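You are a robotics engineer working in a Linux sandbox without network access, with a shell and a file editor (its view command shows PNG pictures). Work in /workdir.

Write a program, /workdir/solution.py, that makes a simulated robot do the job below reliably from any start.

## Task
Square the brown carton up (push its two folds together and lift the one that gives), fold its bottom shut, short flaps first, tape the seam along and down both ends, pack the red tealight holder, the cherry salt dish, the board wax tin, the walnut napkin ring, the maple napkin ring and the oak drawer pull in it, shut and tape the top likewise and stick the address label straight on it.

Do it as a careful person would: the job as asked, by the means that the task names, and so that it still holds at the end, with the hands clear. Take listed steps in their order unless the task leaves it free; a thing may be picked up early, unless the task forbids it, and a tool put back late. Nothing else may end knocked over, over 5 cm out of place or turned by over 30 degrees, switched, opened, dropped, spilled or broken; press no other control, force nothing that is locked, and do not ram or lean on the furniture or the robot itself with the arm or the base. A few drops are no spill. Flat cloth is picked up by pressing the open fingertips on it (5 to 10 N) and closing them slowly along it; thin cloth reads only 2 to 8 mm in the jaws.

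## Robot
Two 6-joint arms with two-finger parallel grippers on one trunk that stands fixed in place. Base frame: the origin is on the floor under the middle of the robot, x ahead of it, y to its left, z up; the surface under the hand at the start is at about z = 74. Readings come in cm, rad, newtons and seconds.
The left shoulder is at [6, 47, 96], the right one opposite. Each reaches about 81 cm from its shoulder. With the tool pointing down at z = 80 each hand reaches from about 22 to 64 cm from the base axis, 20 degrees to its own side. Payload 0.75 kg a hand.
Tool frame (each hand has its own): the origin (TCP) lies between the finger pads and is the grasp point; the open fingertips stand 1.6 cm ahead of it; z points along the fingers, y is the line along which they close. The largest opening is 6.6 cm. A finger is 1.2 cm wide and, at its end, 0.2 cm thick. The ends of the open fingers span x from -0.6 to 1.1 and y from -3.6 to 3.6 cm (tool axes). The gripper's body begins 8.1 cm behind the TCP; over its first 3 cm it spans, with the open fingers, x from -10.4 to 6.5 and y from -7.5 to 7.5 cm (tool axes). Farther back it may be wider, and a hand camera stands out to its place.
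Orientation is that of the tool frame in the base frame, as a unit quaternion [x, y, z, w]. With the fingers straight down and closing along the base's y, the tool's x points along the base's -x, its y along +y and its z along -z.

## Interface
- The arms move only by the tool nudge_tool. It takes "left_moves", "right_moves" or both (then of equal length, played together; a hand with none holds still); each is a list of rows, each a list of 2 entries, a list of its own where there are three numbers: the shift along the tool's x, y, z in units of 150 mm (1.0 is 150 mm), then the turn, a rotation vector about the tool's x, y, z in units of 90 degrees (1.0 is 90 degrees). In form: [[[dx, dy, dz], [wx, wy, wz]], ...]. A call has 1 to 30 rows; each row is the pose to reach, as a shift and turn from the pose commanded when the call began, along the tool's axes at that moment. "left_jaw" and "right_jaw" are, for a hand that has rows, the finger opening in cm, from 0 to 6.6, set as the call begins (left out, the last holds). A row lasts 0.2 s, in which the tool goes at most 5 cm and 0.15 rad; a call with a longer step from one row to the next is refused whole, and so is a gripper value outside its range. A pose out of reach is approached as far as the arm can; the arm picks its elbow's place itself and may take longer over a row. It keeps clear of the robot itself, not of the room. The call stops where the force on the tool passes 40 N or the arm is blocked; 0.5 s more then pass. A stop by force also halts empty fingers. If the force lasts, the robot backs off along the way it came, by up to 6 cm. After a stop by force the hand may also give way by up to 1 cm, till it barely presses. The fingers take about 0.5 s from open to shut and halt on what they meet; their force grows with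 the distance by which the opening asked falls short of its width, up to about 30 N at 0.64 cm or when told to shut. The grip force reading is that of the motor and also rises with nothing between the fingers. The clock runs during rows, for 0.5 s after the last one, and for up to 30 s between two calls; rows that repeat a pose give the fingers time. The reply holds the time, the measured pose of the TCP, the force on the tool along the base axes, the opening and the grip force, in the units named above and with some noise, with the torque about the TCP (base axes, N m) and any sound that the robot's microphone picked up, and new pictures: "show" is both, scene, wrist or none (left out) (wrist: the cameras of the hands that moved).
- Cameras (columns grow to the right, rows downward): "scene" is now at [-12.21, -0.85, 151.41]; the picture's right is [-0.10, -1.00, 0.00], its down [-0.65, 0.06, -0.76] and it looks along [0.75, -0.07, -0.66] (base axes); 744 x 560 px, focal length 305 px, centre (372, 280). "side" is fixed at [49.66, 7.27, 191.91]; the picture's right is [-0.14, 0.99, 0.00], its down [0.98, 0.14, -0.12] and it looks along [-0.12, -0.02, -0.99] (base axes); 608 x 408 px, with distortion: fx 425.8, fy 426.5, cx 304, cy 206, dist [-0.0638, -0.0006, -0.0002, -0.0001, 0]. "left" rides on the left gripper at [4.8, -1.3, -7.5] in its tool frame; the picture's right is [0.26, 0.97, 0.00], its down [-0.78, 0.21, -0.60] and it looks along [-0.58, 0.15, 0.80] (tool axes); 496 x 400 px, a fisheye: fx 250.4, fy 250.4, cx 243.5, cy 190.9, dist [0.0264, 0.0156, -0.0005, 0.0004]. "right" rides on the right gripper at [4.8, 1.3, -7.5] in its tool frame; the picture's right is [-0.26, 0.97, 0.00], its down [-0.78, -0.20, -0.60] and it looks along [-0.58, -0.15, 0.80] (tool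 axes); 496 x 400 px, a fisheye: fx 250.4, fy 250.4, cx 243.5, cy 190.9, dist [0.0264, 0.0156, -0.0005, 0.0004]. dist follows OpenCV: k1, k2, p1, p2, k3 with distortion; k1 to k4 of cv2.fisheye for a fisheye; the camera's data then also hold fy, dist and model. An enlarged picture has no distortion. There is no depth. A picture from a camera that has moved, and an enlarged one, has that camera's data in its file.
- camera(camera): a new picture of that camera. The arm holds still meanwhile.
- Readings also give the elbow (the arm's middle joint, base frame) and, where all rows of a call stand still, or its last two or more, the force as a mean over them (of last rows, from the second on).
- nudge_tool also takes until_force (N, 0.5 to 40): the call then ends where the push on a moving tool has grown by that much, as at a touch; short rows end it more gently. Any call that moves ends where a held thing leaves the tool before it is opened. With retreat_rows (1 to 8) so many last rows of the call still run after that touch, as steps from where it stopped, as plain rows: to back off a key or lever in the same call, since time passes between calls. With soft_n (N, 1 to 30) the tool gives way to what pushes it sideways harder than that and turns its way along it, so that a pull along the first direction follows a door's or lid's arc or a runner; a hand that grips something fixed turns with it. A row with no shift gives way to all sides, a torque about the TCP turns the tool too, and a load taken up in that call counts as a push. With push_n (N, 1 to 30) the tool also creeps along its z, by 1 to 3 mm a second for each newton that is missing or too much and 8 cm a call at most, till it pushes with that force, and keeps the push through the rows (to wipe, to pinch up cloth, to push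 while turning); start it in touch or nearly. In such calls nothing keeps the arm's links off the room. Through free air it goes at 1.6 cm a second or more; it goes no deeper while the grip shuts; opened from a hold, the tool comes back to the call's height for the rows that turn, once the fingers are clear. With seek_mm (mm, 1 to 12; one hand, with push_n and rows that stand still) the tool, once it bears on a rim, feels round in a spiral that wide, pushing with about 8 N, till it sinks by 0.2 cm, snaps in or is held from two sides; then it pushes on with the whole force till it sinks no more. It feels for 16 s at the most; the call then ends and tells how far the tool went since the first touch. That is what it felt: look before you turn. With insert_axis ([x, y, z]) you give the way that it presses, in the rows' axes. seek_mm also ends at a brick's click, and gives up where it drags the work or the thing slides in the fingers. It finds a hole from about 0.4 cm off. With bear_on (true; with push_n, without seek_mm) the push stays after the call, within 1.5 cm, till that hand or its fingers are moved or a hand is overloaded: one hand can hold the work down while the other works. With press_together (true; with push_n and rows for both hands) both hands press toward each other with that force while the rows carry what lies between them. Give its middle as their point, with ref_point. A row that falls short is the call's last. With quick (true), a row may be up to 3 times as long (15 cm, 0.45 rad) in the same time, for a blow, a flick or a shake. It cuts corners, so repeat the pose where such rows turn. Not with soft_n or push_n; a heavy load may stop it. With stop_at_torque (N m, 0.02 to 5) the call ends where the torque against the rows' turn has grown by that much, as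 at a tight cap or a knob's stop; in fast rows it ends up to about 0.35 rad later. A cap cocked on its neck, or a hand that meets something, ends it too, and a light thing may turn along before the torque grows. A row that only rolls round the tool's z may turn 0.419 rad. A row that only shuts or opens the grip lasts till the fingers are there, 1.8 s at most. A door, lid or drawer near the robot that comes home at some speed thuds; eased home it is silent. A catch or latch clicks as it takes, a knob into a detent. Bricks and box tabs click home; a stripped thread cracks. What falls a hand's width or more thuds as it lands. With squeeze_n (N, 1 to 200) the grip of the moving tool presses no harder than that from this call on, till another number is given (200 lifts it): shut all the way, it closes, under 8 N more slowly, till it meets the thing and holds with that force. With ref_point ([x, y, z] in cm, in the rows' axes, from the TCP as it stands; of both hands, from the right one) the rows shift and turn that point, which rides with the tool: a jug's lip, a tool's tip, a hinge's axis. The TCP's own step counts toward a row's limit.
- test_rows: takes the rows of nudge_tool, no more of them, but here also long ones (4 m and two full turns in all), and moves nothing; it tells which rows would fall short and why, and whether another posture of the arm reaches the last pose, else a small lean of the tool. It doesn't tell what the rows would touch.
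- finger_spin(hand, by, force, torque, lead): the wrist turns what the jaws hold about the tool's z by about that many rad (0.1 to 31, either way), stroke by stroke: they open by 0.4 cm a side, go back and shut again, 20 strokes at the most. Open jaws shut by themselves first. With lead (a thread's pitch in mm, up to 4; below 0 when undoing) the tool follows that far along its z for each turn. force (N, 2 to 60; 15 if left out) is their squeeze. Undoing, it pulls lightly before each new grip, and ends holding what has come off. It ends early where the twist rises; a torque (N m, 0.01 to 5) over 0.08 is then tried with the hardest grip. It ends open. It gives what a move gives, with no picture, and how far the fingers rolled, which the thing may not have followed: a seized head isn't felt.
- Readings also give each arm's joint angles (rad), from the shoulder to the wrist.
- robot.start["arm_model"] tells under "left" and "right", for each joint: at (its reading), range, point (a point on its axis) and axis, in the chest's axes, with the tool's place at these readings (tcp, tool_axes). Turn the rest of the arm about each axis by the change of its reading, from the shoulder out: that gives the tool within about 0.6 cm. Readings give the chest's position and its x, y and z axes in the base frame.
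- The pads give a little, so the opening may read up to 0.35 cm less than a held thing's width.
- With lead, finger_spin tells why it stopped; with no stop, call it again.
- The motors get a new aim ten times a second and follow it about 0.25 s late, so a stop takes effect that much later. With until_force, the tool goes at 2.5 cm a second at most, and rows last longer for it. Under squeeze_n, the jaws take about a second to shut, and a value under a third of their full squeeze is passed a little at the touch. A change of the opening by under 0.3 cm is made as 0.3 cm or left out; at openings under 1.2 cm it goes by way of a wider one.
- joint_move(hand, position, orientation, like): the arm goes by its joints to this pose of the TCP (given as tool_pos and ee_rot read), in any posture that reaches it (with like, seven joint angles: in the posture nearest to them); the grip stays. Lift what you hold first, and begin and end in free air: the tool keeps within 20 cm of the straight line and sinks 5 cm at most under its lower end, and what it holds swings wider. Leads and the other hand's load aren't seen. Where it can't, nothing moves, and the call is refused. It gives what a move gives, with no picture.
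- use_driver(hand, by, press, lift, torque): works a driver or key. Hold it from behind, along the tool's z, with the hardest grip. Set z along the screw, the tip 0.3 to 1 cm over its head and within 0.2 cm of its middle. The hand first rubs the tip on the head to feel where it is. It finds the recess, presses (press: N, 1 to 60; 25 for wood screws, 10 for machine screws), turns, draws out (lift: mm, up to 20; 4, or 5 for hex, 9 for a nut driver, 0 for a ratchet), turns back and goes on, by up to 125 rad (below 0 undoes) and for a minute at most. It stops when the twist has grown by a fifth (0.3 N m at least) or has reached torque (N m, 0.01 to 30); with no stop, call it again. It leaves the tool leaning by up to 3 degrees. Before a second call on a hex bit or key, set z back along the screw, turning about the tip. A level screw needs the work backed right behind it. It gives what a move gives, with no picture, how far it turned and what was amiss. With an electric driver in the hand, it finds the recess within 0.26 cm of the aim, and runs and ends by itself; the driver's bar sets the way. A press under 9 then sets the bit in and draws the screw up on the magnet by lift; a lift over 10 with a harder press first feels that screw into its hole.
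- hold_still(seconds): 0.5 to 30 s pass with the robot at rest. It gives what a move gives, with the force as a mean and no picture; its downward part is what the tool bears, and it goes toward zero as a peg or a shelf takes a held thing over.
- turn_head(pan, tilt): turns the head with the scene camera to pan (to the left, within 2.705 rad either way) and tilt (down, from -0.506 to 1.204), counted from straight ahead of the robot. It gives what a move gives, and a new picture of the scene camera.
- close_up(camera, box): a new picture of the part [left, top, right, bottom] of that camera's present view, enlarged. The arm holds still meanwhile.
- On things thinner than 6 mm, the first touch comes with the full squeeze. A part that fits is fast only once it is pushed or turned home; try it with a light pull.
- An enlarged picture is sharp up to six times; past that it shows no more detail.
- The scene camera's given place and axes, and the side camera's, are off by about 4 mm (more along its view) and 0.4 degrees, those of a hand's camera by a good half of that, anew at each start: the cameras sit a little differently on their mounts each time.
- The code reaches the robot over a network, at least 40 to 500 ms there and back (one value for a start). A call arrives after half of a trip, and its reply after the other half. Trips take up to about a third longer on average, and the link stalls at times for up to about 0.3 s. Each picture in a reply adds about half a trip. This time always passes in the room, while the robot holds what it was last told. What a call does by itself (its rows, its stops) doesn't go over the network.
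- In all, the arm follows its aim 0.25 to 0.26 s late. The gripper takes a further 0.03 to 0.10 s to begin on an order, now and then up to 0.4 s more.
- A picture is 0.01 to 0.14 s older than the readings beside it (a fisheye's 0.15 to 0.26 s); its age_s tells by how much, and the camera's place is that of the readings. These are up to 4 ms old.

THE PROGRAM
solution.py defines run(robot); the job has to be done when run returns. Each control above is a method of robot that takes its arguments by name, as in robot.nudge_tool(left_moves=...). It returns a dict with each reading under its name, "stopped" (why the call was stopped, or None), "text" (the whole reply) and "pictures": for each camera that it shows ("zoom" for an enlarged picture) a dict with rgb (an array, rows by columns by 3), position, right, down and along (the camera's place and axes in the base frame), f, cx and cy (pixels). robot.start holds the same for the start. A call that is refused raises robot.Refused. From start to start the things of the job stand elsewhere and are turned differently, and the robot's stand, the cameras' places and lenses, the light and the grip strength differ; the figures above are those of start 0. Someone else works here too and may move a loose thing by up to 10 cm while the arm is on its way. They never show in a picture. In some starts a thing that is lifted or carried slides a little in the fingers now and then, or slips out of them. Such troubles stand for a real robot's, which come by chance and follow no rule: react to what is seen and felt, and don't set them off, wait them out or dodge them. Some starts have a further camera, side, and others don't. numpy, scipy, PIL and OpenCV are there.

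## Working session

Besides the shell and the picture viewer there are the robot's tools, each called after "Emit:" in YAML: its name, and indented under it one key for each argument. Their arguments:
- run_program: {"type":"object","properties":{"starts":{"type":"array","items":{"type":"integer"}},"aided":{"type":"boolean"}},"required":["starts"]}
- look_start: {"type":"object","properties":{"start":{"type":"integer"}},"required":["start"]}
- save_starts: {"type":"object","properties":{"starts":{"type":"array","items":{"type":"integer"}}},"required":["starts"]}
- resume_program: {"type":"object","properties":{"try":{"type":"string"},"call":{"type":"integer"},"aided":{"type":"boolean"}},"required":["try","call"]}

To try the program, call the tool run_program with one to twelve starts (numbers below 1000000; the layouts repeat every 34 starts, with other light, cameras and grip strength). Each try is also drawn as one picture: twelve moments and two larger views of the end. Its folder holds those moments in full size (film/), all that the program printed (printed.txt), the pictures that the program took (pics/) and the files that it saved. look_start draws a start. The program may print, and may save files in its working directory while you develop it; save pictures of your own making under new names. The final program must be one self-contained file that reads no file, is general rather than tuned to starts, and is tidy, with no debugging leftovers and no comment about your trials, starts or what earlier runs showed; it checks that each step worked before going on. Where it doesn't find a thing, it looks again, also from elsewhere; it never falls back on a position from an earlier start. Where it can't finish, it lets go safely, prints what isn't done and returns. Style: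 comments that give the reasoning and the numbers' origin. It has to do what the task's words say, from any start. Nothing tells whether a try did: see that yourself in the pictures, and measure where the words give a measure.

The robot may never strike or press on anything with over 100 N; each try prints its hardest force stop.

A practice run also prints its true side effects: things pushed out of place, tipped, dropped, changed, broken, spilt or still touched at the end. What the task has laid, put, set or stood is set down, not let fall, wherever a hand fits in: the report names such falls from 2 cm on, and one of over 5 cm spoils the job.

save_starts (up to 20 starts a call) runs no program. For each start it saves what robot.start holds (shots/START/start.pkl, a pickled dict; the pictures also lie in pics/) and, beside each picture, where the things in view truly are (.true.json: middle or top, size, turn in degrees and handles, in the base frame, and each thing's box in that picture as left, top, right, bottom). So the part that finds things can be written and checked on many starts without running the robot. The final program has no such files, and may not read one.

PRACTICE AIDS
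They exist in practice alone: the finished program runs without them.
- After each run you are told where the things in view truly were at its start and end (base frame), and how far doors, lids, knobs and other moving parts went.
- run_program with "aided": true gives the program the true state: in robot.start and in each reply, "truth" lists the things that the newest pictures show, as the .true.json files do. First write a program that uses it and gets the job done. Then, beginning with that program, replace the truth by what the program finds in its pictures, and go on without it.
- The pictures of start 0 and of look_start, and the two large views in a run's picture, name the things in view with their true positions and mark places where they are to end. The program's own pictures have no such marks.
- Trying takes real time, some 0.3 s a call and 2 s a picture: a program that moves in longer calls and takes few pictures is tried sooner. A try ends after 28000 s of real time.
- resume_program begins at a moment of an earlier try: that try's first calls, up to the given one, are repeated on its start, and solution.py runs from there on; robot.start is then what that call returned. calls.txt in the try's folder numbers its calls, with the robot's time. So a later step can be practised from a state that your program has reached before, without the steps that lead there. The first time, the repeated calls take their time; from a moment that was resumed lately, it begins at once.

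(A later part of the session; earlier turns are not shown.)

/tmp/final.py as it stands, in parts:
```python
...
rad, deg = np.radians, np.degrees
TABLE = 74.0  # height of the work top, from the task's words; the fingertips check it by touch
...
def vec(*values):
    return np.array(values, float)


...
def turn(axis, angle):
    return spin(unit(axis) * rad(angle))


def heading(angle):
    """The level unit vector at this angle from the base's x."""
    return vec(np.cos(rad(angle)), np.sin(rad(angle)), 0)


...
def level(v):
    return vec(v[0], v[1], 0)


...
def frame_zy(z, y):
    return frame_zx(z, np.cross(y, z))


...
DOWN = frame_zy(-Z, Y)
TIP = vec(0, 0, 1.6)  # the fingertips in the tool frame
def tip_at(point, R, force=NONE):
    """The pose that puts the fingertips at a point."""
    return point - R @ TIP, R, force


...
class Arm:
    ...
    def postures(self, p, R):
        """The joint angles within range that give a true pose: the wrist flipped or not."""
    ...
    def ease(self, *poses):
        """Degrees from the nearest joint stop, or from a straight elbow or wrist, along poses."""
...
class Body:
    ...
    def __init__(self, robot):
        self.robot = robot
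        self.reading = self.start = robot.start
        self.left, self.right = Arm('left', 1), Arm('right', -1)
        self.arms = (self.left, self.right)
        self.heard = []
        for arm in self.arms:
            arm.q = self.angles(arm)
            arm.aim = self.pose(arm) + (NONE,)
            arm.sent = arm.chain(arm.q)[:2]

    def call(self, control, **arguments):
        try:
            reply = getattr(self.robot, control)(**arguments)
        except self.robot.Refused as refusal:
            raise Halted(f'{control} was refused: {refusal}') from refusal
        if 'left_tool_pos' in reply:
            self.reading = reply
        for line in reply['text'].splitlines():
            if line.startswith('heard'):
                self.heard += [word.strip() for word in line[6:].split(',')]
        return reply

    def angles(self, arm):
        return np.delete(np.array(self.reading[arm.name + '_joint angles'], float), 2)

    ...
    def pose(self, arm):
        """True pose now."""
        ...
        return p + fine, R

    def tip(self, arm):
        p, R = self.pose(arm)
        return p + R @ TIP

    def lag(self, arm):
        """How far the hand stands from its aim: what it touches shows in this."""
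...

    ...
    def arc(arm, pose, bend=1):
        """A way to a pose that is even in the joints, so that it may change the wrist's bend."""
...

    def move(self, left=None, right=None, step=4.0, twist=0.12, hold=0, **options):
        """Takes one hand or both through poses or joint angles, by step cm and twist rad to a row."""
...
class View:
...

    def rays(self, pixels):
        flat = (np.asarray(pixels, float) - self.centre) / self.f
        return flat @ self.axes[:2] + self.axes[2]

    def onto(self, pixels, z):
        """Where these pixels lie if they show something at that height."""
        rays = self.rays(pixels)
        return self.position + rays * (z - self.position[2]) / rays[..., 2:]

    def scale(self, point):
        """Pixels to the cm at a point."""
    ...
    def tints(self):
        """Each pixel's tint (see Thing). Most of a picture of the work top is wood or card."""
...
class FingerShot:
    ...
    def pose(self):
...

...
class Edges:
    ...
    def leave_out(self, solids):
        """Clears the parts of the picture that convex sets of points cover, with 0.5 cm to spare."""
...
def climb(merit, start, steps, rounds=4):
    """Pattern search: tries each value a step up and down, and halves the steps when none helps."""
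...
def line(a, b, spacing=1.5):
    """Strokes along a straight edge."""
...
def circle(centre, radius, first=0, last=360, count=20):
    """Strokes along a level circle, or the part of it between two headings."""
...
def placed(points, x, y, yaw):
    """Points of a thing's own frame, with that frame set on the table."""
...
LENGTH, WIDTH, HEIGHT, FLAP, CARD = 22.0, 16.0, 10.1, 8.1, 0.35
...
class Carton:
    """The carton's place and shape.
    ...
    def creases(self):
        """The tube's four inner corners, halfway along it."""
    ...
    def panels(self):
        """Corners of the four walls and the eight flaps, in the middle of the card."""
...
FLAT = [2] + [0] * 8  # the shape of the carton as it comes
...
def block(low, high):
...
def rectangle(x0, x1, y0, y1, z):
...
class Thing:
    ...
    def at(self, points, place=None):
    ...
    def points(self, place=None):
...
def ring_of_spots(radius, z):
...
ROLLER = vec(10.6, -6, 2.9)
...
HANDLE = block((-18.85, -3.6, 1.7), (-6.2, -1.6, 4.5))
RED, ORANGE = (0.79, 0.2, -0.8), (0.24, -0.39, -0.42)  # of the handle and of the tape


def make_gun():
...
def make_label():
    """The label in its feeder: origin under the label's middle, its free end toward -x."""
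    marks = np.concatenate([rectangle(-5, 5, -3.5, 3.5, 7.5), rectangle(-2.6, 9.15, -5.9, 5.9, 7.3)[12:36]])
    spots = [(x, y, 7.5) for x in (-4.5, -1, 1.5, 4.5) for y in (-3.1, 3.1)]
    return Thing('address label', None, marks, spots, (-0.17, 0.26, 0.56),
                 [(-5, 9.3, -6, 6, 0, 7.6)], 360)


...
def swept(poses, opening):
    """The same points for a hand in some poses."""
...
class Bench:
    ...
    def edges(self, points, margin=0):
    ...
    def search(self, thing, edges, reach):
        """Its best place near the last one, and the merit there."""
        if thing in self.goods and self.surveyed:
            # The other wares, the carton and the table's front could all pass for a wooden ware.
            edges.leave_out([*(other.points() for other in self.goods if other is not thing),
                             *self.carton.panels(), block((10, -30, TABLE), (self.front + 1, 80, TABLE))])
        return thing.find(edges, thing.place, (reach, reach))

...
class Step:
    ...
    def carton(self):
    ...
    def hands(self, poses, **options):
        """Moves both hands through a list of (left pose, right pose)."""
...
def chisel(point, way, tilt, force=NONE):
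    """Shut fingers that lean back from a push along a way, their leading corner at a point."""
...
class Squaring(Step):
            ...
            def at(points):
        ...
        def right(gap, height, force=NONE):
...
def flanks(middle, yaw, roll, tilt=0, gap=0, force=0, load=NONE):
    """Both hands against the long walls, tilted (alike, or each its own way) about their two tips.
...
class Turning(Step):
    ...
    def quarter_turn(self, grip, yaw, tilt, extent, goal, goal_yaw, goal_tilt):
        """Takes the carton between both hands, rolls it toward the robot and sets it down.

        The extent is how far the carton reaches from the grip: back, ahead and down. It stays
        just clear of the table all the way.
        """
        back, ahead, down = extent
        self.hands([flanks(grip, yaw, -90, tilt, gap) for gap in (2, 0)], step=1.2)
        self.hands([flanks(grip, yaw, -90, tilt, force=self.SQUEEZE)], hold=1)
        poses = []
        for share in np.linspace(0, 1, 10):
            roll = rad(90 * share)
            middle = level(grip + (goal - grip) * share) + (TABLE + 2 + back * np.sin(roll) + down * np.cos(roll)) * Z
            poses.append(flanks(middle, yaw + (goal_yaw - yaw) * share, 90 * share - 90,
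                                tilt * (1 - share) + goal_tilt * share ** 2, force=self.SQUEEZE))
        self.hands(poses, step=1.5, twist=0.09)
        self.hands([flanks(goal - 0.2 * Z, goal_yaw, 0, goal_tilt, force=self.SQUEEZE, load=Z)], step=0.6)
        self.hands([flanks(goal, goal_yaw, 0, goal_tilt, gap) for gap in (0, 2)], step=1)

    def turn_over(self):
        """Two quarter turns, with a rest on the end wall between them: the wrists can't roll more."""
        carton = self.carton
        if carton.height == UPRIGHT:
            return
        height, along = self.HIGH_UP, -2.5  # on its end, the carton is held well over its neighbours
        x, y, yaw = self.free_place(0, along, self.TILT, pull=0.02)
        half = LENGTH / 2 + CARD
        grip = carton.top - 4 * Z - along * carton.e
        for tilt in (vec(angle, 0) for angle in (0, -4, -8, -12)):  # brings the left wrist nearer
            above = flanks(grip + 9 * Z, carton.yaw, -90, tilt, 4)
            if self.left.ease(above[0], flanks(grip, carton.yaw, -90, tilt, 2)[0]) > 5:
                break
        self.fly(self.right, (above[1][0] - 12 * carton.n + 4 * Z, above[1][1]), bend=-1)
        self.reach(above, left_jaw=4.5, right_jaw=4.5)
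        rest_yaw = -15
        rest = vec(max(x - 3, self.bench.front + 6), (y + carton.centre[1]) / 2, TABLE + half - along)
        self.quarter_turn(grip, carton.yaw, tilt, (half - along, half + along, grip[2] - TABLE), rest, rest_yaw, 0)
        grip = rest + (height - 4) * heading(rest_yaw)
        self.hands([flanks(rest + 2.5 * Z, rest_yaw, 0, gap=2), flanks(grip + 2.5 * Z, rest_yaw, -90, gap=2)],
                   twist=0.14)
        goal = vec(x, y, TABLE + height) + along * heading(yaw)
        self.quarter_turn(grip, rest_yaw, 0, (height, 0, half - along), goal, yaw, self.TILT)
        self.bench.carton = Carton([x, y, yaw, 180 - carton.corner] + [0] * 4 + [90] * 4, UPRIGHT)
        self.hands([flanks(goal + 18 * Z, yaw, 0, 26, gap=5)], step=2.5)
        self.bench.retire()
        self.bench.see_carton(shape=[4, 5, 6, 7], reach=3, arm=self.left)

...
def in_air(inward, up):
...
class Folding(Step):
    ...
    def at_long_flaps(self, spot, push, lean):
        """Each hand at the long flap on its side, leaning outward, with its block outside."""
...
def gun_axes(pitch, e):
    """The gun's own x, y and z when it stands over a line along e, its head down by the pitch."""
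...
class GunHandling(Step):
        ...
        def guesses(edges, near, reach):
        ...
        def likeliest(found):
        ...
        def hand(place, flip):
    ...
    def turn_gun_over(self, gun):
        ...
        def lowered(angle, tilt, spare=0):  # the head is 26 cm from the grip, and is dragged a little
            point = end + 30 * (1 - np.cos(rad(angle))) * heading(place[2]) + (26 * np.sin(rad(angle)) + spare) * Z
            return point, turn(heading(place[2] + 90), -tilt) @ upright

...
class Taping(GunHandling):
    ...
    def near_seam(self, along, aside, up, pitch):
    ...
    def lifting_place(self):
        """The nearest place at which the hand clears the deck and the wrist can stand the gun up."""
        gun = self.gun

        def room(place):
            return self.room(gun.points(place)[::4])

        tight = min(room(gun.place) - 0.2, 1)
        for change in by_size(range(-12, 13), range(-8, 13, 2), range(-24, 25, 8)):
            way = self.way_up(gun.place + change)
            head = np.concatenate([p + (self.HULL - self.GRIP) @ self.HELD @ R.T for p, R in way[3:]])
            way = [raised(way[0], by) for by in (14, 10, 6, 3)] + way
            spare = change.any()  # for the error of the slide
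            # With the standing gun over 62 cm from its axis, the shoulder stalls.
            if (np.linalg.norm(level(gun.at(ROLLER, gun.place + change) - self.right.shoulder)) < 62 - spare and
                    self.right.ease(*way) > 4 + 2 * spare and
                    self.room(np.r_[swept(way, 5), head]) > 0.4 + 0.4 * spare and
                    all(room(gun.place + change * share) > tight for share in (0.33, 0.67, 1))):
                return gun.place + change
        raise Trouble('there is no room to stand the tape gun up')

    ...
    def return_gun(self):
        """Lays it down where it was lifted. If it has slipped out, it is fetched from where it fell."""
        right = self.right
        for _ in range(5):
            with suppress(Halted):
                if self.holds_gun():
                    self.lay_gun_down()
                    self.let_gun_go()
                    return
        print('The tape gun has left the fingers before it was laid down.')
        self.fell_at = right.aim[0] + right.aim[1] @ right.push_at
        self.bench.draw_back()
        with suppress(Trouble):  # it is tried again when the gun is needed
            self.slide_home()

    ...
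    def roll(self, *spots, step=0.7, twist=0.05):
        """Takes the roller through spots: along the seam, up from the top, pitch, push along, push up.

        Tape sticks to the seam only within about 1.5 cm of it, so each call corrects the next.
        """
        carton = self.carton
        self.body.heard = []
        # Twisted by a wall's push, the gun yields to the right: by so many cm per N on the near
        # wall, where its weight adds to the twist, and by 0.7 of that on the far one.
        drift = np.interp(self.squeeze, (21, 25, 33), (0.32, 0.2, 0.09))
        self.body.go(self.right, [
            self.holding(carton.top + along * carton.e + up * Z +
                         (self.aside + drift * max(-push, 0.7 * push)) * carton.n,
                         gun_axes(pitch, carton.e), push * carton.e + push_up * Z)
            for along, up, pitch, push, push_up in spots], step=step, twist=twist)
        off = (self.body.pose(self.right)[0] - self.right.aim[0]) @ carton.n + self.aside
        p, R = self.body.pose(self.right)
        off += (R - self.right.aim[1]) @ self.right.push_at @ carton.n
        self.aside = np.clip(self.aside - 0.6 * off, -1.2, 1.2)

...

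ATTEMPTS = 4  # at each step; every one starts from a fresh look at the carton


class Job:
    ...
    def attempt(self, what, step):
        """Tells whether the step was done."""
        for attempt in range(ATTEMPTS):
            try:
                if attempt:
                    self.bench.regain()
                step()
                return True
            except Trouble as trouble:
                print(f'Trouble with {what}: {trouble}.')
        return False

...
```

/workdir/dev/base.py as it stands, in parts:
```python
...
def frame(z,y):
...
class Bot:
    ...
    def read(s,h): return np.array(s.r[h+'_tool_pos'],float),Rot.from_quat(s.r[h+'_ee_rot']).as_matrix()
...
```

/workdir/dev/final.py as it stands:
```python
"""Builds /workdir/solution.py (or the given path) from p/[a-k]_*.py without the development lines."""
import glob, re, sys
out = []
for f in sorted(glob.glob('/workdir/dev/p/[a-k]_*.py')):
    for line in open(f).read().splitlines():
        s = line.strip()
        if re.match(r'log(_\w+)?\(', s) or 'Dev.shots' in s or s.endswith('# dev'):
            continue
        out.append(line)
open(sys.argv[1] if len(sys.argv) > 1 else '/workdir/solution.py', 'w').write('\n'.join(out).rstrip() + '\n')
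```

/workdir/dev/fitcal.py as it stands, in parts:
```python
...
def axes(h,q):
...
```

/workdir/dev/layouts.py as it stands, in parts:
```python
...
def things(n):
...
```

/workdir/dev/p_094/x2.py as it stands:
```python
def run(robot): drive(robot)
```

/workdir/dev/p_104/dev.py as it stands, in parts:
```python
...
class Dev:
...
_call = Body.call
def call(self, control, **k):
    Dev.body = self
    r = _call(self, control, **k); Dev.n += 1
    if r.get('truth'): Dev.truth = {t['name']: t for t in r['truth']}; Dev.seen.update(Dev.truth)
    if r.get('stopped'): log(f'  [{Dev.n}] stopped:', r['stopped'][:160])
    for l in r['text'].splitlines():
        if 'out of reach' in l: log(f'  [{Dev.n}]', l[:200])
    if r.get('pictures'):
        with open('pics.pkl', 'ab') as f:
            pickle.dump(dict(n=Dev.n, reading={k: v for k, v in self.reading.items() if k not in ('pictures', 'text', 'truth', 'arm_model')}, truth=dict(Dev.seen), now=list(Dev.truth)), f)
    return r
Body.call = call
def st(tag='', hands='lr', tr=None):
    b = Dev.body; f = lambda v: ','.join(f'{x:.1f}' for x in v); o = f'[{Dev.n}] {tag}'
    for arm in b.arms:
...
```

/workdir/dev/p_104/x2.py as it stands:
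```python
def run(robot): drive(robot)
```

```bash
cd /workdir/dev; cp /tmp/final.py /tmp/final_before.py; for f in p/[a-k]_*.py; do awk -v f=$f 'length>104 && $0 !~ /^ *log/ {print f":"NR": "$0}' $f; done; grep -n "ATTEMPTS\|\.tip(\|\.onto(\|heard" p/dev.py p/x*.py mock4.py t2.py | cut -c1-120
```

```text
p/a_core.py:192:         """Of those, the one with the wrist bent down (1) or up (-1), else the nearest to some angles."""
p/c_things.py:453:         spots = [*ring_of_spots(5, 2.9), ROLLER - Z, ROLLER + Z] + [(x, -2.6, 3.1) for x in range(-18, -7, 2)]
p/c_things.py:466:     marks = np.concatenate([rectangle(-5, 5, -3.5, 3.5, 7.5), rectangle(-2.6, 9.15, -5.9, 5.9, 7.3)[12:36]])
p/d_bench.py:166:                              *self.carton.panels(), block((10, -30, TABLE), (self.front + 1, 80, TABLE))])
p/d_bench.py:205:             if carton.fit + hidden > (0.36 if carton.flaps.max() > 45 else 0.46):  # open flaps show best
p/d_bench.py:241:         white = (np.linalg.norm(tints[..., :2] - (-0.17, 0.26), axis=-1) < 0.12) & (tints[..., 2] > -0.15)
p/e_square.py:33:         self.body.move(*(self.body.arc(arm, pose, arm.q[4]) for arm, pose in zip(self.body.arms, poses)),
p/e_square.py:86:         spots = np.array(list(itertools.product(here[0] + np.arange(-15, 9), here[1] + np.arange(-12, 13), [0])))
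p/e_square.py:104:                     all(bench.room(placed(outline, *(here + change * i / 8))) > tight for i in range(1, 8))):
p/e_square.py:192:             poses = chisel(stop, u, self.TILT, 7 * Z - push), right(gap, aim + lift, push - (angle == 2) * Z)
p/e_square.py:204:             self.hands([pushing(force, angle)[0] for force, angle in ((8, 20), (6, 4), (0, 2))], step=0.8)
p/e_square.py:227:             hold = A + climb_by * wall + np.interp(angle, [33, 40, 55], [0, 0.25, 0.3]) * (Z - u * (angle > 50))
p/e_square.py:261:         self.bench.carton = Carton([*(carton.creases()[0] + (LENGTH + WIDTH) / 2 * carton.e)[:2], carton.yaw] + FLAT)
p/f_turn.py:29:         """Where the carton can stand: x, y, yaw. With along, the hands hold it that far from its middle.
p/f_turn.py:48:             off = np.abs(beyond) + np.abs(spots[:, 1] - best_y + 0.45 * beyond) + np.abs(yaw - best_yaw) / 2
p/f_turn.py:49:             options += [(m, r, x, y, yaw) for m, r, (x, y, _) in zip(np.minimum(room, 1.5) - pull * off, room, spots)]
p/f_turn.py:51:             holding = flanks(vec(x, y, TABLE + self.HIGH_UP) + (along or 0) * heading(yaw), yaw, 0, tilt)
p/f_turn.py:52:             if along is None or all(arm.postures(*pose[:2]) for arm, pose in zip(self.body.arms, holding)):
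p/f_turn.py:106:             middle = level(grip + (goal - grip) * share) + (TABLE + 2 + back * np.sin(roll) + down * np.cos(roll)) * Z
p/f_turn.py:110:         self.hands([flanks(goal - 0.2 * Z, goal_yaw, 0, goal_tilt, force=self.SQUEEZE, load=Z)], step=0.6)
p/f_turn.py:131:         self.quarter_turn(grip, carton.yaw, tilt, (half - along, half + along, grip[2] - TABLE), rest, rest_yaw, 0)
p/f_turn.py:133:         self.hands([flanks(rest + 2.5 * Z, rest_yaw, 0, gap=2), flanks(grip + 2.5 * Z, rest_yaw, -90, gap=2)],
p/f_turn.py:147:             return tip_at(carton.top - 3 * carton.e + (WIDTH + CARD) / 2 * carton.n + (FLAP - 3 + up) * Z,
p/g_fold.py:46:         return [(pose[0] + side * by * self.carton.n + up * Z, pose[1]) for pose, side in zip(poses, (1, -1))]
p/g_fold.py:55:         self.hands([self.at_long_flaps(*in_air(*spot), 12) for spot in ((-5, 4), (-3, 9), (-6, 15))], step=2)
p/g_fold.py:77:         self.hands([self.aside([arm.aim for arm in self.body.arms], by, up) for by, up in ((5, 2.5), (13, 6))])
p/g_fold.py:114:         self.hands([self.at_long_flaps(*in_air(*spot), 30) for spot in ((4.5, 4), (2, 8), (-4, 13))], step=2)
p/g_fold.py:125:         self.press(self.left, [tip_at(spot + 4.5 * Z, R), tip_at(spot + 0.5 * Z, R, 6 * Z), tip_at(spot, R, 15 * Z)])
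p/h_gun.py:22:     return np.array(sorted(itertools.product(*ranges), key=lambda c: np.hypot(c[0], c[1]) + abs(c[2]) / 5))
p/h_gun.py:93:         """Places by which the gun slides to a goal: straight on, or in a bow round what is in the way."""
p/h_gun.py:99:         outline = np.concatenate([self.HULL[::2], gun.solid, gun.spots, swept([(self.GRIP, DOWN)], 2.2)[::2]])
p/h_gun.py:150:         merit, gun = likeliest(guesses(self.bench.edges(block((25, -68, TABLE), (80, 25, TABLE))), vec(52, -22), (28, 46)))
p/h_gun.py:185:         if (np.linalg.norm(level(pose[0] - self.right.shoulder)) < 63.5 and self.right.ease(leant) > 0 and
p/h_gun.py:206:                     way, tight = [hand(place, flip) for place in places], np.minimum(room(gun.place, flip), 1) - 0.5
p/h_gun.py:219:         place, _ = climb(lambda at: min(self.room(placed(outline, *at)), 3) - np.abs(at - self.home).sum() / 20,
p/h_gun.py:224:             point = end + 30 * (1 - np.cos(rad(angle))) * heading(place[2]) + (26 * np.sin(rad(angle)) + spare) * Z
p/h_gun.py:237:         body.go(right, [lowered(angle, 0.6 * angle) for angle in (68, 55, 40, 20, 0)], step=1.5, twist=0.07)
p/h_tape.py:8:     # Tool axes in the gun's frame. Slanted toward the head, the fingers let the wrist follow all pitches.
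p/h_tape.py:17:                             circle(0.5 * Z, 5.4, -130, -50, 8), circle(ROLLER + 2.5 * Z, 1.22, count=12),
p/h_tape.py:47:         """Lifted flat, the gun would swing in the jaws; so its head stays down while it is tipped up."""
p/h_tape.py:61:         return self.holding(carton.top + along * carton.e + aside * carton.n + up * Z, gun_axes(pitch, carton.e))
p/h_tape.py:77:             if (np.linalg.norm(level(gun.at(ROLLER, gun.place + change) - self.right.shoulder)) < 62 - spare and
p/h_tape.py:139:         slip = max((vec(0, tilt, twist, 0) for tilt in range(-8, 17) for twist in (-2, 0, 2)), key=merit)
p/h_tape.py:185:         """Up the far wall, along the seam and down the near wall, with the roller lifted at the edges."""
p/h_tape.py:189:         body.go(self.right, [self.near_seam(17, -16, 1, 70), self.near_seam(17, -4, 4, 87)], step=2.5, twist=0.06)
p/h_tape.py:196:         self.roll((wall, -0.8, 102, 0, 0), (wall + 0.5, 0.8, 98, 0, 0), (wall - 0.5, 2.6, 95, 0, 0), (8.3, 2.6, 90, 0, 0))
p/j_label.py:87:         body.go(right, [tip_at(middle - 6 * way + 1.5 * Z, R), tip_at(middle - 7 * way + 6 * Z, R)], step=0.7)
p/k_job.py:62:         print(f'Not done: {"; ".join(undone)}.' if undone else 'The carton is packed, taped and labelled.')
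p/dev.py:27:        if arm.name[0] in hands: o += f' | {arm.name[0]} tip={f(b.tip(arm))} e={f(b.lag(arm))} F={",".join("
p/dev.py:108:    log(f'  [{Dev.n}] {tag}: roller {d@e:.1f},{d@n:.1f},{d[2]:.1f} rigid {v@e:.1f},{v@n:.1f},{v[2]:.1f} p{d
p/dev.py:124:    globals()['ATTEMPTS'] = tries
p/x11.py:7:        bench.goods = new; job = Job(bench); globals()['ATTEMPTS'] = 6
p/x3.py:14:            body.go(arm,tip_at(s,R,F*Z),step=1.5,hold=2); c0=ctruth(); p0=body.tip(arm); f0=body.reading['lef
p/x3.py:15:            body.go(arm,tip_at(s+3*sg*X,R,F*Z-0.4*F*sg*X),step=0.6,hold=2); c1=ctruth(); p1=body.tip(arm)
p/x6.py:16:        log_shot(lab, 'label above', None, body.tip(lab.right) + 4 * way, 7)
p/x6.py:17:        t = Dev.seen['address label']; d = vec(*t['centre']) - body.tip(lab.right)
mock4.py:13:        s.left,s.right=s.arms=Arm('left',1),Arm('right',-1); s.heard=[]; s.reading={'right_grasp_force':floa
```

```bash
cd /workdir/dev; cat > /tmp/tidy.py <<'EOF'
def rep(f, a, b):
    f = '/workdir/dev/p/' + f; s = open(f).read(); assert s.count(a) == 1, (f, a, s.count(a)); open(f, 'w').write(s.replace(a, b))
def brk(f, a, b, indent):
    """break the line between a and b"""
    rep(f, a + ' ' + b, a + '\n' + ' ' * indent + b)
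A, B, C, D, E, F, G, H, T, I, J, K = 'a_core.py b_sight.py c_things.py d_bench.py e_square.py f_turn.py g_fold.py h_gun.py h_tape.py i_pack.py j_label.py k_job.py'.split()
# development-only helpers
rep(A, "        self.heard = []\n", "")
rep(A, """        for line in reply['text'].splitlines():
            if line.startswith('heard'):
                self.heard += [word.strip() for word in line[6:].split(',')]
""", "")
rep(A, """    def tip(self, arm):
        p, R = self.pose(arm)
        return p + R @ TIP

""", "")
rep(B, '''    def onto(self, pixels, z):
        """Where these pixels lie if they show something at that height."""
        rays = self.rays(pixels)
        return self.position + rays * (z - self.position[2]) / rays[..., 2:]

''', "")
rep(B, '''    def rays(self, pixels):
        flat = (np.asarray(pixels, float) - self.centre) / self.f
        return flat @ self.axes[:2] + self.axes[2]

''', "")
rep(T, "        self.body.heard = []\n", "        self.body.heard = []  # dev\n")
rep('dev.py', "    r = _call(self, control, **k); Dev.n += 1\n", """    r = _call(self, control, **k); Dev.n += 1
    self.heard = getattr(self, 'heard', []) + [w.strip() for l in r['text'].splitlines() if l.startswith('heard') for w in l[6:].split(',')]
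""")
rep('dev.py', "Body.call = call\n", "Body.call = call\nBody.tip = lambda self, arm: self.pose(arm)[0] + self.pose(arm)[1] @ TIP\n")
rep(T, """        off = (self.body.pose(self.right)[0] - self.right.aim[0]) @ carton.n + self.aside
        p, R = self.body.pose(self.right)
        off += (R - self.right.aim[1]) @ self.right.push_at @ carton.n
""", """        twisted = (self.body.pose(self.right)[1] - self.right.aim[1]) @ self.right.push_at
        off = (self.body.lag(self.right) + twisted) @ carton.n + self.aside
""")
rep(F, "The extent is how far the carton reaches from the grip: back, ahead and down. It stays\n        just clear of the table all the way.",
       "The extent is how far the carton reaches from the grip, back and down. It stays just clear\n        of the table all the way.")
rep(F, "back, ahead, down = extent", "back, down = extent")
rep(F, "        self.quarter_turn(grip, carton.yaw, tilt, (half - along, half + along, grip[2] - TABLE), rest, rest_yaw, 0)",
       "        self.quarter_turn(grip, carton.yaw, tilt, (half - along, grip[2] - TABLE), rest, rest_yaw, 0)")
rep(F, "(height, 0, half - along)", "(height, half - along)")
# long lines
rep(A, "Of those, the one with the wrist bent down (1) or up (-1), else the nearest to some angles.",
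       "Of those, the one with the wrist bent down (1) or up (-1), else the most like some angles.")
rep(C, "        spots = [*ring_of_spots(5, 2.9), ROLLER - Z, ROLLER + Z] + [(x, -2.6, 3.1) for x in range(-18, -7, 2)]",
       "        spots = [*ring_of_spots(5, 2.9), ROLLER - Z, ROLLER + Z,\n                 *((x, -2.6, 3.1) for x in range(-18, -7, 2))]")
brk(C, "rectangle(-5, 5, -3.5, 3.5, 7.5),", "rectangle(-2.6, 9.15", 28)
rep(D, """            edges.leave_out([*(other.points() for other in self.goods if other is not thing),
                             *self.carton.panels(), block((10, -30, TABLE), (self.front + 1, 80, TABLE))])
""", """            others = [other.points() for other in self.goods if other is not thing]
            front = block((10, -30, TABLE), (self.front + 1, 80, TABLE))
            edges.leave_out([*others, *self.carton.panels(), front])
""")
rep(D, "            if carton.fit + hidden > (0.36 if carton.flaps.max() > 45 else 0.46):  # open flaps show best\n",
       "            enough = 0.36 if carton.flaps.max() > 45 else 0.46  # open flaps show best\n            if carton.fit + hidden > enough:\n")
rep(D, "        white = (np.linalg.norm(tints[..., :2] - (-0.17, 0.26), axis=-1) < 0.12) & (tints[..., 2] > -0.15)\n",
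       "        white = (np.linalg.norm(tints[..., :2] - WHITE[:2], axis=-1) < 0.12) & (tints[..., 2] > -0.15)\n")
rep(C, "RED, ORANGE = (0.79, 0.2, -0.8), (0.24, -0.39, -0.42)  # of the handle and of the tape\n",
       "RED, ORANGE = (0.79, 0.2, -0.8), (0.24, -0.39, -0.42)  # of the handle and of the tape\nWHITE = (-0.17, 0.26, 0.56)  # of paper\n")
rep(C, "marks, spots, (-0.17, 0.26, 0.56),\n                 [(-5, 9.3, -6, 6, 0, 7.6)], 360)", "marks, spots, WHITE, [(-5, 9.3, -6, 6, 0, 7.6)], 360)")
rep(E, """        self.body.move(*(self.body.arc(arm, pose, arm.q[4]) for arm, pose in zip(self.body.arms, poses)),
                       step=4.8, twist=0.14, **options)
""", """        ways = [self.body.arc(arm, pose, arm.q[4]) for arm, pose in zip(self.body.arms, poses)]
        self.body.move(*ways, step=4.8, twist=0.14, **options)
""")
rep(E, "        spots = np.array(list(itertools.product(here[0] + np.arange(-15, 9), here[1] + np.arange(-12, 13), [0])))",
       "        spots = level(here) + np.array(list(itertools.product(range(-15, 9), range(-12, 13), [0])))")
rep(E, "                    all(bench.room(placed(outline, *(here + change * i / 8))) > tight for i in range(1, 8))):",
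       "                    all(bench.room(placed(outline, *(here + change * i / 8))) > tight\n                        for i in range(1, 8))):")
rep(E, "            poses = chisel(stop, u, self.TILT, 7 * Z - push), right(gap, aim + lift, push - (angle == 2) * Z)",
       "            poses = (chisel(stop, u, self.TILT, 7 * Z - push),\n                     right(gap, aim + lift, push - (angle == 2) * Z))")
brk(E, "for force, angle in ((8, 20), (6, 4), (0, 2))],", "step=0.8)", 23)
rep(E, "            hold = A + climb_by * wall + np.interp(angle, [33, 40, 55], [0, 0.25, 0.3]) * (Z - u * (angle > 50))\n",
       "            clear = np.interp(angle, [33, 40, 55], [0, 0.25, 0.3]) * (Z - u * (angle > 50))\n            hold = A + climb_by * wall + clear\n")
rep(E, "        self.bench.carton = Carton([*(carton.creases()[0] + (LENGTH + WIDTH) / 2 * carton.e)[:2], carton.yaw] + FLAT)\n",
       "        middle = carton.creases()[0] + (LENGTH + WIDTH) / 2 * carton.e\n        self.bench.carton = Carton([*middle[:2], carton.yaw] + FLAT)\n")
rep(F, "Where the carton can stand: x, y, yaw. With along, the hands hold it that far from its middle.",
       "Where the carton can stand: x, y, yaw. With along, hands hold it so far from its middle.")
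rep(F, """            off = np.abs(beyond) + np.abs(spots[:, 1] - best_y + 0.45 * beyond) + np.abs(yaw - best_yaw) / 2
            options += [(m, r, x, y, yaw) for m, r, (x, y, _) in zip(np.minimum(room, 1.5) - pull * off, room, spots)]
        for _, room, x, y, yaw in sorted(options, reverse=True):
            holding = flanks(vec(x, y, TABLE + self.HIGH_UP) + (along or 0) * heading(yaw), yaw, 0, tilt)
            if along is None or all(arm.postures(*pose[:2]) for arm, pose in zip(self.body.arms, holding)):
""", """            off = np.abs(beyond) + np.abs(spots[:, 1] - best_y + 0.45 * beyond)
            merit = np.minimum(room, 1.5) - pull * (off + np.abs(yaw - best_yaw) / 2)
            options += [(m, r, x, y, yaw) for m, r, (x, y, _) in zip(merit, room, spots)]
        for _, room, x, y, yaw in sorted(options, reverse=True):
            grip = vec(x, y, TABLE + self.HIGH_UP) + (along or 0) * heading(yaw)
            holding = zip(self.body.arms, flanks(grip, yaw, 0, tilt))
            if along is None or all(arm.postures(*pose[:2]) for arm, pose in holding):
""")
rep(F, "            middle = level(grip + (goal - grip) * share) + (TABLE + 2 + back * np.sin(roll) + down * np.cos(roll)) * Z\n",
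       "            height = TABLE + 2 + back * np.sin(roll) + down * np.cos(roll)\n            middle = level(grip + (goal - grip) * share) + height * Z\n")
brk(F, "goal_tilt, force=self.SQUEEZE, load=Z)],", "step=0.6)", 19)
rep(F, "        self.hands([flanks(rest + 2.5 * Z, rest_yaw, 0, gap=2), flanks(grip + 2.5 * Z, rest_yaw, -90, gap=2)],\n                   twist=0.14)",
       "        self.hands([flanks(rest + 2.5 * Z, rest_yaw, 0, gap=2),\n                    flanks(grip + 2.5 * Z, rest_yaw, -90, gap=2)], twist=0.14)")
rep(F, """            return tip_at(carton.top - 3 * carton.e + (WIDTH + CARD) / 2 * carton.n + (FLAP - 3 + up) * Z,
                          frame_zy(-Z, carton.n))
""", """            crease = carton.top - 3 * carton.e + (WIDTH + CARD) / 2 * carton.n
            return tip_at(crease + (FLAP - 3 + up) * Z, frame_zy(-Z, carton.n))
""")
brk(G, "self.carton.n + up * Z, pose[1])", "for pose, side in zip(poses, (1, -1))]", 16)
brk(G, "self.at_long_flaps(*in_air(*spot), 12)", "for spot in ((-5, 4), (-3, 9), (-6, 15))]", 20)
brk(G, "for arm in self.body.arms], by, up)", "for by, up in ((5, 2.5), (13, 6))])", 20)
brk(G, "self.at_long_flaps(*in_air(*spot), 30)", "for spot in ((4.5, 4), (2, 8), (-4, 13))]", 20)
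brk(G, "tip_at(spot + 0.5 * Z, R, 6 * Z),", "tip_at(spot, R, 15 * Z)])", 31)
brk(H, "sorted(itertools.product(*ranges),", "key=lambda c:", 27)
rep(H, "Places by which the gun slides to a goal: straight on, or in a bow round what is in the way.",
       "Places by which the gun slides to a goal: straight on, or in a bow round other things.")
rep(H, "        outline = np.concatenate([self.HULL[::2], gun.solid, gun.spots, swept([(self.GRIP, DOWN)], 2.2)[::2]])\n",
       "        hand = swept([(self.GRIP, DOWN)], 2.2)\n        outline = np.concatenate([self.HULL[::2], gun.solid, gun.spots, hand[::2]])\n")
rep(H, "        merit, gun = likeliest(guesses(self.bench.edges(block((25, -68, TABLE), (80, 25, TABLE))), vec(52, -22), (28, 46)))\n",
       "        right_half = self.bench.edges(block((25, -68, TABLE), (80, 25, TABLE)))\n        merit, gun = likeliest(guesses(right_half, vec(52, -22), (28, 46)))\n")
rep(H, """        if (np.linalg.norm(level(pose[0] - self.right.shoulder)) < 63.5 and self.right.ease(leant) > 0 and
                self.room(swept([leant], 5)) > 0.3):
""", """        if (np.linalg.norm(level(pose[0] - self.right.shoulder)) < 63.5 and
                self.right.ease(leant) > 0 and self.room(swept([leant], 5)) > 0.3):
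""")
rep(H, "                    way, tight = [hand(place, flip) for place in places], np.minimum(room(gun.place, flip), 1) - 0.5\n",
       "                    way = [hand(place, flip) for place in places]\n                    tight = np.minimum(room(gun.place, flip), 1) - 0.5\n")
rep(H, """        place, _ = climb(lambda at: min(self.room(placed(outline, *at)), 3) - np.abs(at - self.home).sum() / 20,
                         self.home, (2, 2, 6), 2)
""", """
        def merit(at):
            return min(self.room(placed(outline, *at)), 3) - np.abs(at - self.home).sum() / 20

        place, _ = climb(merit, self.home, (2, 2, 6), 2)
""")
rep(H, """            point = end + 30 * (1 - np.cos(rad(angle))) * heading(place[2]) + (26 * np.sin(rad(angle)) + spare) * Z
            return point, turn(heading(place[2] + 90), -tilt) @ upright
""", """            ahead, up = 30 * (1 - np.cos(rad(angle))), 26 * np.sin(rad(angle)) + spare
            return end + ahead * heading(place[2]) + up * Z, turn(heading(place[2] + 90), -tilt) @ upright
""".replace("            return end + ahead * heading(place[2]) + up * Z, turn(", "            return (end + ahead * heading(place[2]) + up * Z,\n                    turn(").replace("@ upright", "@ upright)"))
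brk(H, "for angle in (68, 55, 40, 20, 0)],", "step=1.5, twist=0.07)", 16)
rep(T, "# Tool axes in the gun's frame. Slanted toward the head, the fingers let the wrist follow all pitches.",
       "# Tool axes in the gun's frame. The fingers' slant lets the wrist follow all of the gun's pitches.")
rep(T, """circle(0.5 * Z, 5.4, -130, -50, 8), circle(ROLLER + 2.5 * Z, 1.22, count=12),""",
       """circle(0.5 * Z, 5.4, -130, -50, 8),\n                            circle(ROLLER + 2.5 * Z, 1.22, count=12),""")
rep(T, "Lifted flat, the gun would swing in the jaws; so its head stays down while it is tipped up.",
       "Lifted flat, the gun would swing in the jaws; so it is tipped up with its head down.")
brk(T, "aside * carton.n + up * Z,", "gun_axes(pitch, carton.e))", 28)
rep(T, """            # With the standing gun over 62 cm from its axis, the shoulder stalls.
            if (np.linalg.norm(level(gun.at(ROLLER, gun.place + change) - self.right.shoulder)) < 62 - spare and
                    self.right.ease(*way) > 4 + 2 * spare and
""", """            # With the standing gun over 62 cm from its axis, the shoulder stalls.
            lever = np.linalg.norm(level(gun.at(ROLLER, gun.place + change) - self.right.shoulder))
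            if (lever < 62 - spare and self.right.ease(*way) > 4 + 2 * spare and
""")
brk(T, "for twist in (-2, 0, 2)),", "key=merit)", 19)
rep(T, "Up the far wall, along the seam and down the near wall, with the roller lifted at the edges.",
       "Up the far wall, along the seam and down the near wall; the roller is lifted at the edges.")
brk(T, "self.near_seam(17, -4, 4, 87)],", "step=2.5, twist=0.06)", 16)
brk(T, "(wall - 0.5, 2.6, 95, 0, 0),", "(8.3, 2.6, 90, 0, 0))", 18)
brk(J, "[tip_at(middle - 6 * way + 1.5 * Z, R),", "tip_at(middle - 7 * way + 6 * Z, R)]", 24)
rep(K, """        print(f'Not done: {"; ".join(undone)}.' if undone else 'The carton is packed, taped and labelled.')
""", """        if undone:
            print(f'Not done: {"; ".join(undone)}.')
        else:
            print('The carton is packed, taped and labelled.')
""")
EOF
python3 /tmp/tidy.py && python3 final.py /tmp/final.py && python3 -m py_compile /tmp/final.py; awk 'length>104' /tmp/final.py; grep -n "\.rays(\|\.onto(" /tmp/final.py p/dev.py p/x*.py *.py | cut -c1-100 | head
python3 - <<'EOF'
import ast,difflib
a,b=(ast.unparse(ast.parse(open(f).read())).splitlines() for f in ('/tmp/final_before.py','/tmp/final.py'))
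for l in difflib.unified_diff(a,b,n=0,lineterm=''):
    if not l.startswith('@@') and '"""' not in l: print(l[:170])
EOF
```

```text
--- 
+++ 
-        self.heard = []
-        for line in reply['text'].splitlines():
-            if line.startswith('heard'):
-                self.heard += [word.strip() for word in line[6:].split(',')]
-
-    def tip(self, arm):
-        p, R = self.pose(arm)
-        return p + R @ TIP
-    def rays(self, pixels):
-        flat = (np.asarray(pixels, float) - self.centre) / self.f
-        return flat @ self.axes[:2] + self.axes[2]
-
-    def onto(self, pixels, z):
-        rays = self.rays(pixels)
-        return self.position + rays * (z - self.position[2]) / rays[..., 2:]
-
+WHITE = (-0.17, 0.26, 0.56)
-        spots = [*ring_of_spots(5, 2.9), ROLLER - Z, ROLLER + Z] + [(x, -2.6, 3.1) for x in range(-18, -7, 2)]
+        spots = [*ring_of_spots(5, 2.9), ROLLER - Z, ROLLER + Z, *((x, -2.6, 3.1) for x in range(-18, -7, 2))]
-    return Thing('address label', None, marks, spots, (-0.17, 0.26, 0.56), [(-5, 9.3, -6, 6, 0, 7.6)], 360)
+    return Thing('address label', None, marks, spots, WHITE, [(-5, 9.3, -6, 6, 0, 7.6)], 360)
-            edges.leave_out([*(other.points() for other in self.goods if other is not thing), *self.carton.panels(), block((10, -30, TABLE), (self.front + 1, 80, TABLE))
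+            others = [other.points() for other in self.goods if other is not thing]
+            front = block((10, -30, TABLE), (self.front + 1, 80, TABLE))
+            edges.leave_out([*others, *self.carton.panels(), front])
-            if carton.fit + hidden > (0.36 if carton.flaps.max() > 45 else 0.46):
+            enough = 0.36 if carton.flaps.max() > 45 else 0.46
+            if carton.fit + hidden > enough:
-        white = (np.linalg.norm(tints[..., :2] - (-0.17, 0.26), axis=-1) < 0.12) & (tints[..., 2] > -0.15)
+        white = (np.linalg.norm(tints[..., :2] - WHITE[:2], axis=-1) < 0.12) & (tints[..., 2] > -0.15)
-        self.body.move(*(self.body.arc(arm, pose, arm.q[4]) for arm, pose in zip(self.body.arms, poses)), step=4.8, twist=0.14, **options)
+        ways = [self.body.arc(arm, pose, arm.q[4]) for arm, pose in zip(self.body.arms, poses)]
+        self.body.move(*ways, step=4.8, twist=0.14, **options)
-        spots = np.array(list(itertools.product(here[0] + np.arange(-15, 9), here[1] + np.arange(-12, 13), [0])))
+        spots = level(here) + np.array(list(itertools.product(range(-15, 9), range(-12, 13), [0])))
-            hold = A + climb_by * wall + np.interp(angle, [33, 40, 55], [0, 0.25, 0.3]) * (Z - u * (angle > 50))
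+            clear = np.interp(angle, [33, 40, 55], [0, 0.25, 0.3]) * (Z - u * (angle > 50))
+            hold = A + climb_by * wall + clear
-        self.bench.carton = Carton([*(carton.creases()[0] + (LENGTH + WIDTH) / 2 * carton.e)[:2], carton.yaw] + FLAT)
+        middle = carton.creases()[0] + (LENGTH + WIDTH) / 2 * carton.e
+        self.bench.carton = Carton([*middle[:2], carton.yaw] + FLAT)
-            off = np.abs(beyond) + np.abs(spots[:, 1] - best_y + 0.45 * beyond) + np.abs(yaw - best_yaw) / 2
-            options += [(m, r, x, y, yaw) for m, r, (x, y, _) in zip(np.minimum(room, 1.5) - pull * off, room, spots)]
+            off = np.abs(beyond) + np.abs(spots[:, 1] - best_y + 0.45 * beyond)
+            merit = np.minimum(room, 1.5) - pull * (off + np.abs(yaw - best_yaw) / 2)
+            options += [(m, r, x, y, yaw) for m, r, (x, y, _) in zip(merit, room, spots)]
-            holding = flanks(vec(x, y, TABLE + self.HIGH_UP) + (along or 0) * heading(yaw), yaw, 0, tilt)
-            if along is None or all((arm.postures(*pose[:2]) for arm, pose in zip(self.body.arms, holding))):
+            grip = vec(x, y, TABLE + self.HIGH_UP) + (along or 0) * heading(yaw)
+            holding = zip(self.body.arms, flanks(grip, yaw, 0, tilt))
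+            if along is None or all((arm.postures(*pose[:2]) for arm, pose in holding)):
-        The extent is how far the carton reaches from the grip: back, ahead and down. It stays
-        just clear of the table all the way.
+        The extent is how far the carton reaches from the grip, back and down. It stays just clear
+        of the table all the way.
-        back, ahead, down = extent
+        back, down = extent
-            middle = level(grip + (goal - grip) * share) + (TABLE + 2 + back * np.sin(roll) + down * np.cos(roll)) * Z
+            height = TABLE + 2 + back * np.sin(roll) + down * np.cos(roll)
+            middle = level(grip + (goal - grip) * share) + height * Z
-        self.quarter_turn(grip, carton.yaw, tilt, (half - along, half + along, grip[2] - TABLE), rest, rest_yaw, 0)
+        self.quarter_turn(grip, carton.yaw, tilt, (half - along, grip[2] - TABLE), rest, rest_yaw, 0)
-        self.quarter_turn(grip, rest_yaw, 0, (height, 0, half - along), goal, yaw, self.TILT)
+        self.quarter_turn(grip, rest_yaw, 0, (height, half - along), goal, yaw, self.TILT)
-            return tip_at(carton.top - 3 * carton.e + (WIDTH + CARD) / 2 * carton.n + (FLAP - 3 + up) * Z, frame_zy(-Z, carton.n))
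+            crease = carton.top - 3 * carton.e + (WIDTH + CARD) / 2 * carton.n
+            return tip_at(crease + (FLAP - 3 + up) * Z, frame_zy(-Z, carton.n))
-        outline = np.concatenate([self.HULL[::2], gun.solid, gun.spots, swept([(self.GRIP, DOWN)], 2.2)[::2]])
+        hand = swept([(self.GRIP, DOWN)], 2.2)
+        outline = np.concatenate([self.HULL[::2], gun.solid, gun.spots, hand[::2]])
-        merit, gun = likeliest(guesses(self.bench.edges(block((25, -68, TABLE), (80, 25, TABLE))), vec(52, -22), (28, 46)))
+        right_half = self.bench.edges(block((25, -68, TABLE), (80, 25, TABLE)))
+        merit, gun = likeliest(guesses(right_half, vec(52, -22), (28, 46)))
-                    way, tight = ([hand(place, flip) for place in places], np.minimum(room(gun.place, flip), 1) - 0.5)
+                    way = [hand(place, flip) for place in places]
+                    tight = np.minimum(room(gun.place, flip), 1) - 0.5
-        place, _ = climb(lambda at: min(self.room(placed(outline, *at)), 3) - np.abs(at - self.home).sum() / 20, self.home, (2, 2, 6), 2)
+
+        def merit(at):
+            return min(self.room(placed(outline, *at)), 3) - np.abs(at - self.home).sum() / 20
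+        place, _ = climb(merit, self.home, (2, 2, 6), 2)
-            point = end + 30 * (1 - np.cos(rad(angle))) * heading(place[2]) + (26 * np.sin(rad(angle)) + spare) * Z
-            return (point, turn(heading(place[2] + 90), -tilt) @ upright)
+            ahead, up = (30 * (1 - np.cos(rad(angle))), 26 * np.sin(rad(angle)) + spare)
+            return (end + ahead * heading(place[2]) + up * Z, turn(heading(place[2] + 90), -tilt) @ upright)
-            if np.linalg.norm(level(gun.at(ROLLER, gun.place + change) - self.right.shoulder)) < 62 - spare and self.right.ease(*way) > 4 + 2 * spare and (self.room(np.r
+            lever = np.linalg.norm(level(gun.at(ROLLER, gun.place + change) - self.right.shoulder))
+            if lever < 62 - spare and self.right.ease(*way) > 4 + 2 * spare and (self.room(np.r_[swept(way, 5), head]) > 0.4 + 0.4 * spare) and all((room(gun.place + cha
-        self.body.heard = []
-        off = (self.body.pose(self.right)[0] - self.right.aim[0]) @ carton.n + self.aside
-        p, R = self.body.pose(self.right)
-        off += (R - self.right.aim[1]) @ self.right.push_at @ carton.n
+        twisted = (self.body.pose(self.right)[1] - self.right.aim[1]) @ self.right.push_at
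+        off = (self.body.lag(self.right) + twisted) @ carton.n + self.aside
-        print(f"Not done: {'; '.join(undone)}." if undone else 'The carton is packed, taped and labelled.')
+        if undone:
+            print(f"Not done: {'; '.join(undone)}.")
+        else:
+            print('The carton is packed, taped and labelled.')
```

```bash
cd /workdir; grep -l CRASH runs/0[89]*/log.txt runs/1*/log.txt 2>/dev/null; for f in $(grep -l CRASH runs/0[89]*/log.txt runs/1*/log.txt 2>/dev/null); do tail -n 3 $f | cut -c1-160; done | head -40; cat runs/104_start57/printed.txt | head; ls runs/104_start57; ls runs/104_start57/pics | wc -l; tail -n 2 runs/104_start57/calls.txt | cut -c1-200; df -h /workdir | tail -1
```

```text
runs/095_start35/log.txt
runs/097_start38/log.txt
runs/098_start35/log.txt
runs/099_start38/log.txt
runs/100_start47/log.txt
runs/101_start35/log.txt
    raise Halted(f"the {self.name} hand can't reach {np.round(p)}")
<run_path>.Halted: the left hand can't reach [ 41. -22. 100.]

    raise Trouble("the carton isn't where or how it should be")
<run_path>.Trouble: the carton isn't where or how it should be

               ^^^^^^^^^^^^
AttributeError: 'Thing' object has no attribute 'enough'

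               ^^^^^^^^^^^^
AttributeError: 'Thing' object has no attribute 'enough'

               ^^^^^^^^^^^^
AttributeError: 'Thing' object has no attribute 'enough'

    raise Halted(reason)
<run_path>.Halted: stopped in row 3 (left hand): the arm was blocked (hand on something outside); the commanded pose is now the measured one

The tape gun has left the fingers before it was laid down.
The carton is packed, taped and labelled.
calls.txt
ck_home.pkl
ck_label.pkl
ck_over.pkl
ck_p1.pkl
ck_p2.pkl
ck_p3.pkl
ck_p4.pkl
ck_p5.pkl
ck_pack.pkl
ck_seen.pkl
ck_shunt.pkl
ck_spread.pkl
ck_square.pkl
ck_stand.pkl
ck_tape1.pkl
ck_tape2.pkl
film
film.png
log.txt
moves.pkl
pics
pics.pkl
places.txt
printed.txt
solution.py
views.pkl
174
434 917.9 s nudge_tool
435 917.9 s close_up
/dev/vda        252G   17G   65G  21% /
```

```bash
cd /workdir/dev; p/mk $(cd p; ls [a-k]_*.py) dev.py x2.py; time OMP_NUM_THREADS=1 python3 mock4.py > /tmp/mock.txt 2>&1; grep -c '!' /tmp/mock.txt; tail -n 4 /tmp/mock.txt | cut -c1-200; wc -l /tmp/mock.txt
```

```text
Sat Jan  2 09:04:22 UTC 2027
0
             ~~~~~~^^^^^^^^^^^^^^^^^^^^^^^^^^^^^^^^^^^^^^^^^^^^^^^^^
    raise value
AttributeError: 'MB' object has no attribute 'tip'
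23 /tmp/mock.txt
real	0m4.023s
user	0m7.466s
sys	0m0.075s
```

```bash
cd /workdir/dev; head -n 14 mock4.py | cut -c1-220
python3 - <<'EOF'
def rep(f, a, b):
    f = '/workdir/dev/p/' + f; s = open(f).read(); assert s.count(a) == 1, (f, a, s.count(a)); open(f, 'w').write(s.replace(a, b))
rep('k_job.py', "every one starts from a fresh look at the carton\n", "every one starts from a fresh look at the carton\nMISHAPS = (Trouble, ValueError, cv2.error)  # the last two come from a fit with nothing to work on\n")
rep('k_job.py', "except Trouble as trouble:", "except MISHAPS as trouble:")
rep('k_job.py', "with suppress(Trouble):", "with suppress(*MISHAPS):")
EOF
python3 final.py; grep -n "log" ../solution.py | cut -c1-120
```

```text
"""kinematic dry run of the whole job: python3 mock4.py [layouts] ; W=x,y,yaw env forces the work place"""
from u2 import *
import traceback,re; from lay2 import allthings
FILES=sorted(f for f in os.listdir('/workdir/dev/p') if f[1]=='_' and f.endswith('.py'))
g=lib(*FILES); globals().update(g)
for k in set(re.findall(r'\b(log\w*)\(',''.join(open('/workdir/dev/p/'+f).read() for f in FILES)))-{'log1p'}: g[k]=lambda *a,**k:''
class Dev: shots=[]; seen={'red tape gun':{'centre':0}}
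g['Dev']=Dev
SKIP=('hands','reach','rise','fly','run','roll','go','move','plan','shift','jaws','<listcomp>','<genexpr>','press','release','arc','posture','swing')
def where(st): return [f.name for f in st if f.filename=='<string>' and f.name not in SKIP][-1:]
class MB(Body):
    def __init__(s):
        s.left,s.right=s.arms=Arm('left',1),Arm('right',-1); s.heard=[]; s.reading={'right_grasp_force':float(os.environ.get('G',21))}; s.held=5; s.rec=[]; s.tag=''; s.w={'left':6.6,'right':6.6}; s.calls=0
        for a in s.arms: a.q=a.posture(*park(a),like=np.zeros(6),bend=1); a.aim=park(a)+(NONE,); a.sent=a.chain(a.q)[:2]
448:            tone = np.log(blurred(self.rgb, 1.0) + 10)
513:        # The fingers are nearly black. In the logarithm their edges look alike in any light.
515:        self.tone = np.log(self.bright + 15)
578:    GRAIN = 0.002  # squared step of the log colour from pixel to pixel that counts half
582:        down, right = np.gradient(blurred(np.log(view.rgb + 10), 1.0), axis=(0, 1))
841:    All points are in the thing's own frame, with z from its foot. A tint is the log of the
1329:            misses = np.sign(misses) * np.sqrt(2 * np.log1p(misses ** 2 / 2)) / 3
```

```bash
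cd /workdir/dev; sed -i 's/^class MB(Body):/class MB(Body):\n    def tip(s,arm): return arm.aim[0]/' mock4.py; time OMP_NUM_THREADS=1 python3 mock4.py > /tmp/mock.txt 2>&1; grep -c '!' /tmp/mock.txt; tail -n 4 /tmp/mock.txt | cut -c1-200; wc -l /tmp/mock.txt
cp -r p p_105; python3 final.py; python3 -m py_compile ../solution.py; wc ../solution.py; grep -n "open(\|truth\|pickle\|Dev\b" ../solution.py
```

```text
0
30 [42, -4, -36, 42, -2, -28, 42, -2, -32] gun[[0, 0, 0]] lab[-15.0, 30.0] tape1.lift_gun gun=1.0; tape1.lay_gun_ gun=1.0; over.quarter_t lim=1.0; pack.pack lim=0.8; pack.put lim=0.6; tape2.lift_gun g
31 [36, -2, -34, 38, -1, -22, 36, 0, -30] gun[[0, 0, 0]] lab[-15.0, 30.0] pack.pick box=1.4
32 [36, -2, -34, 38, -1, -22, 36, 0, -30] gun[[4, 0, 0]] lab[-15.0, 30.0] over.quarter_t room=0.4
33 [36, -2, -34, 38, -1, -22, 36, 0, -30] gun[[0, 0, 0]] lab[-15.0, 30.0] 
34 /tmp/mock.txt
  2759  16764 134632 ../solution.py
real	1m57.231s
user	3m51.228s
sys	0m0.939s
```

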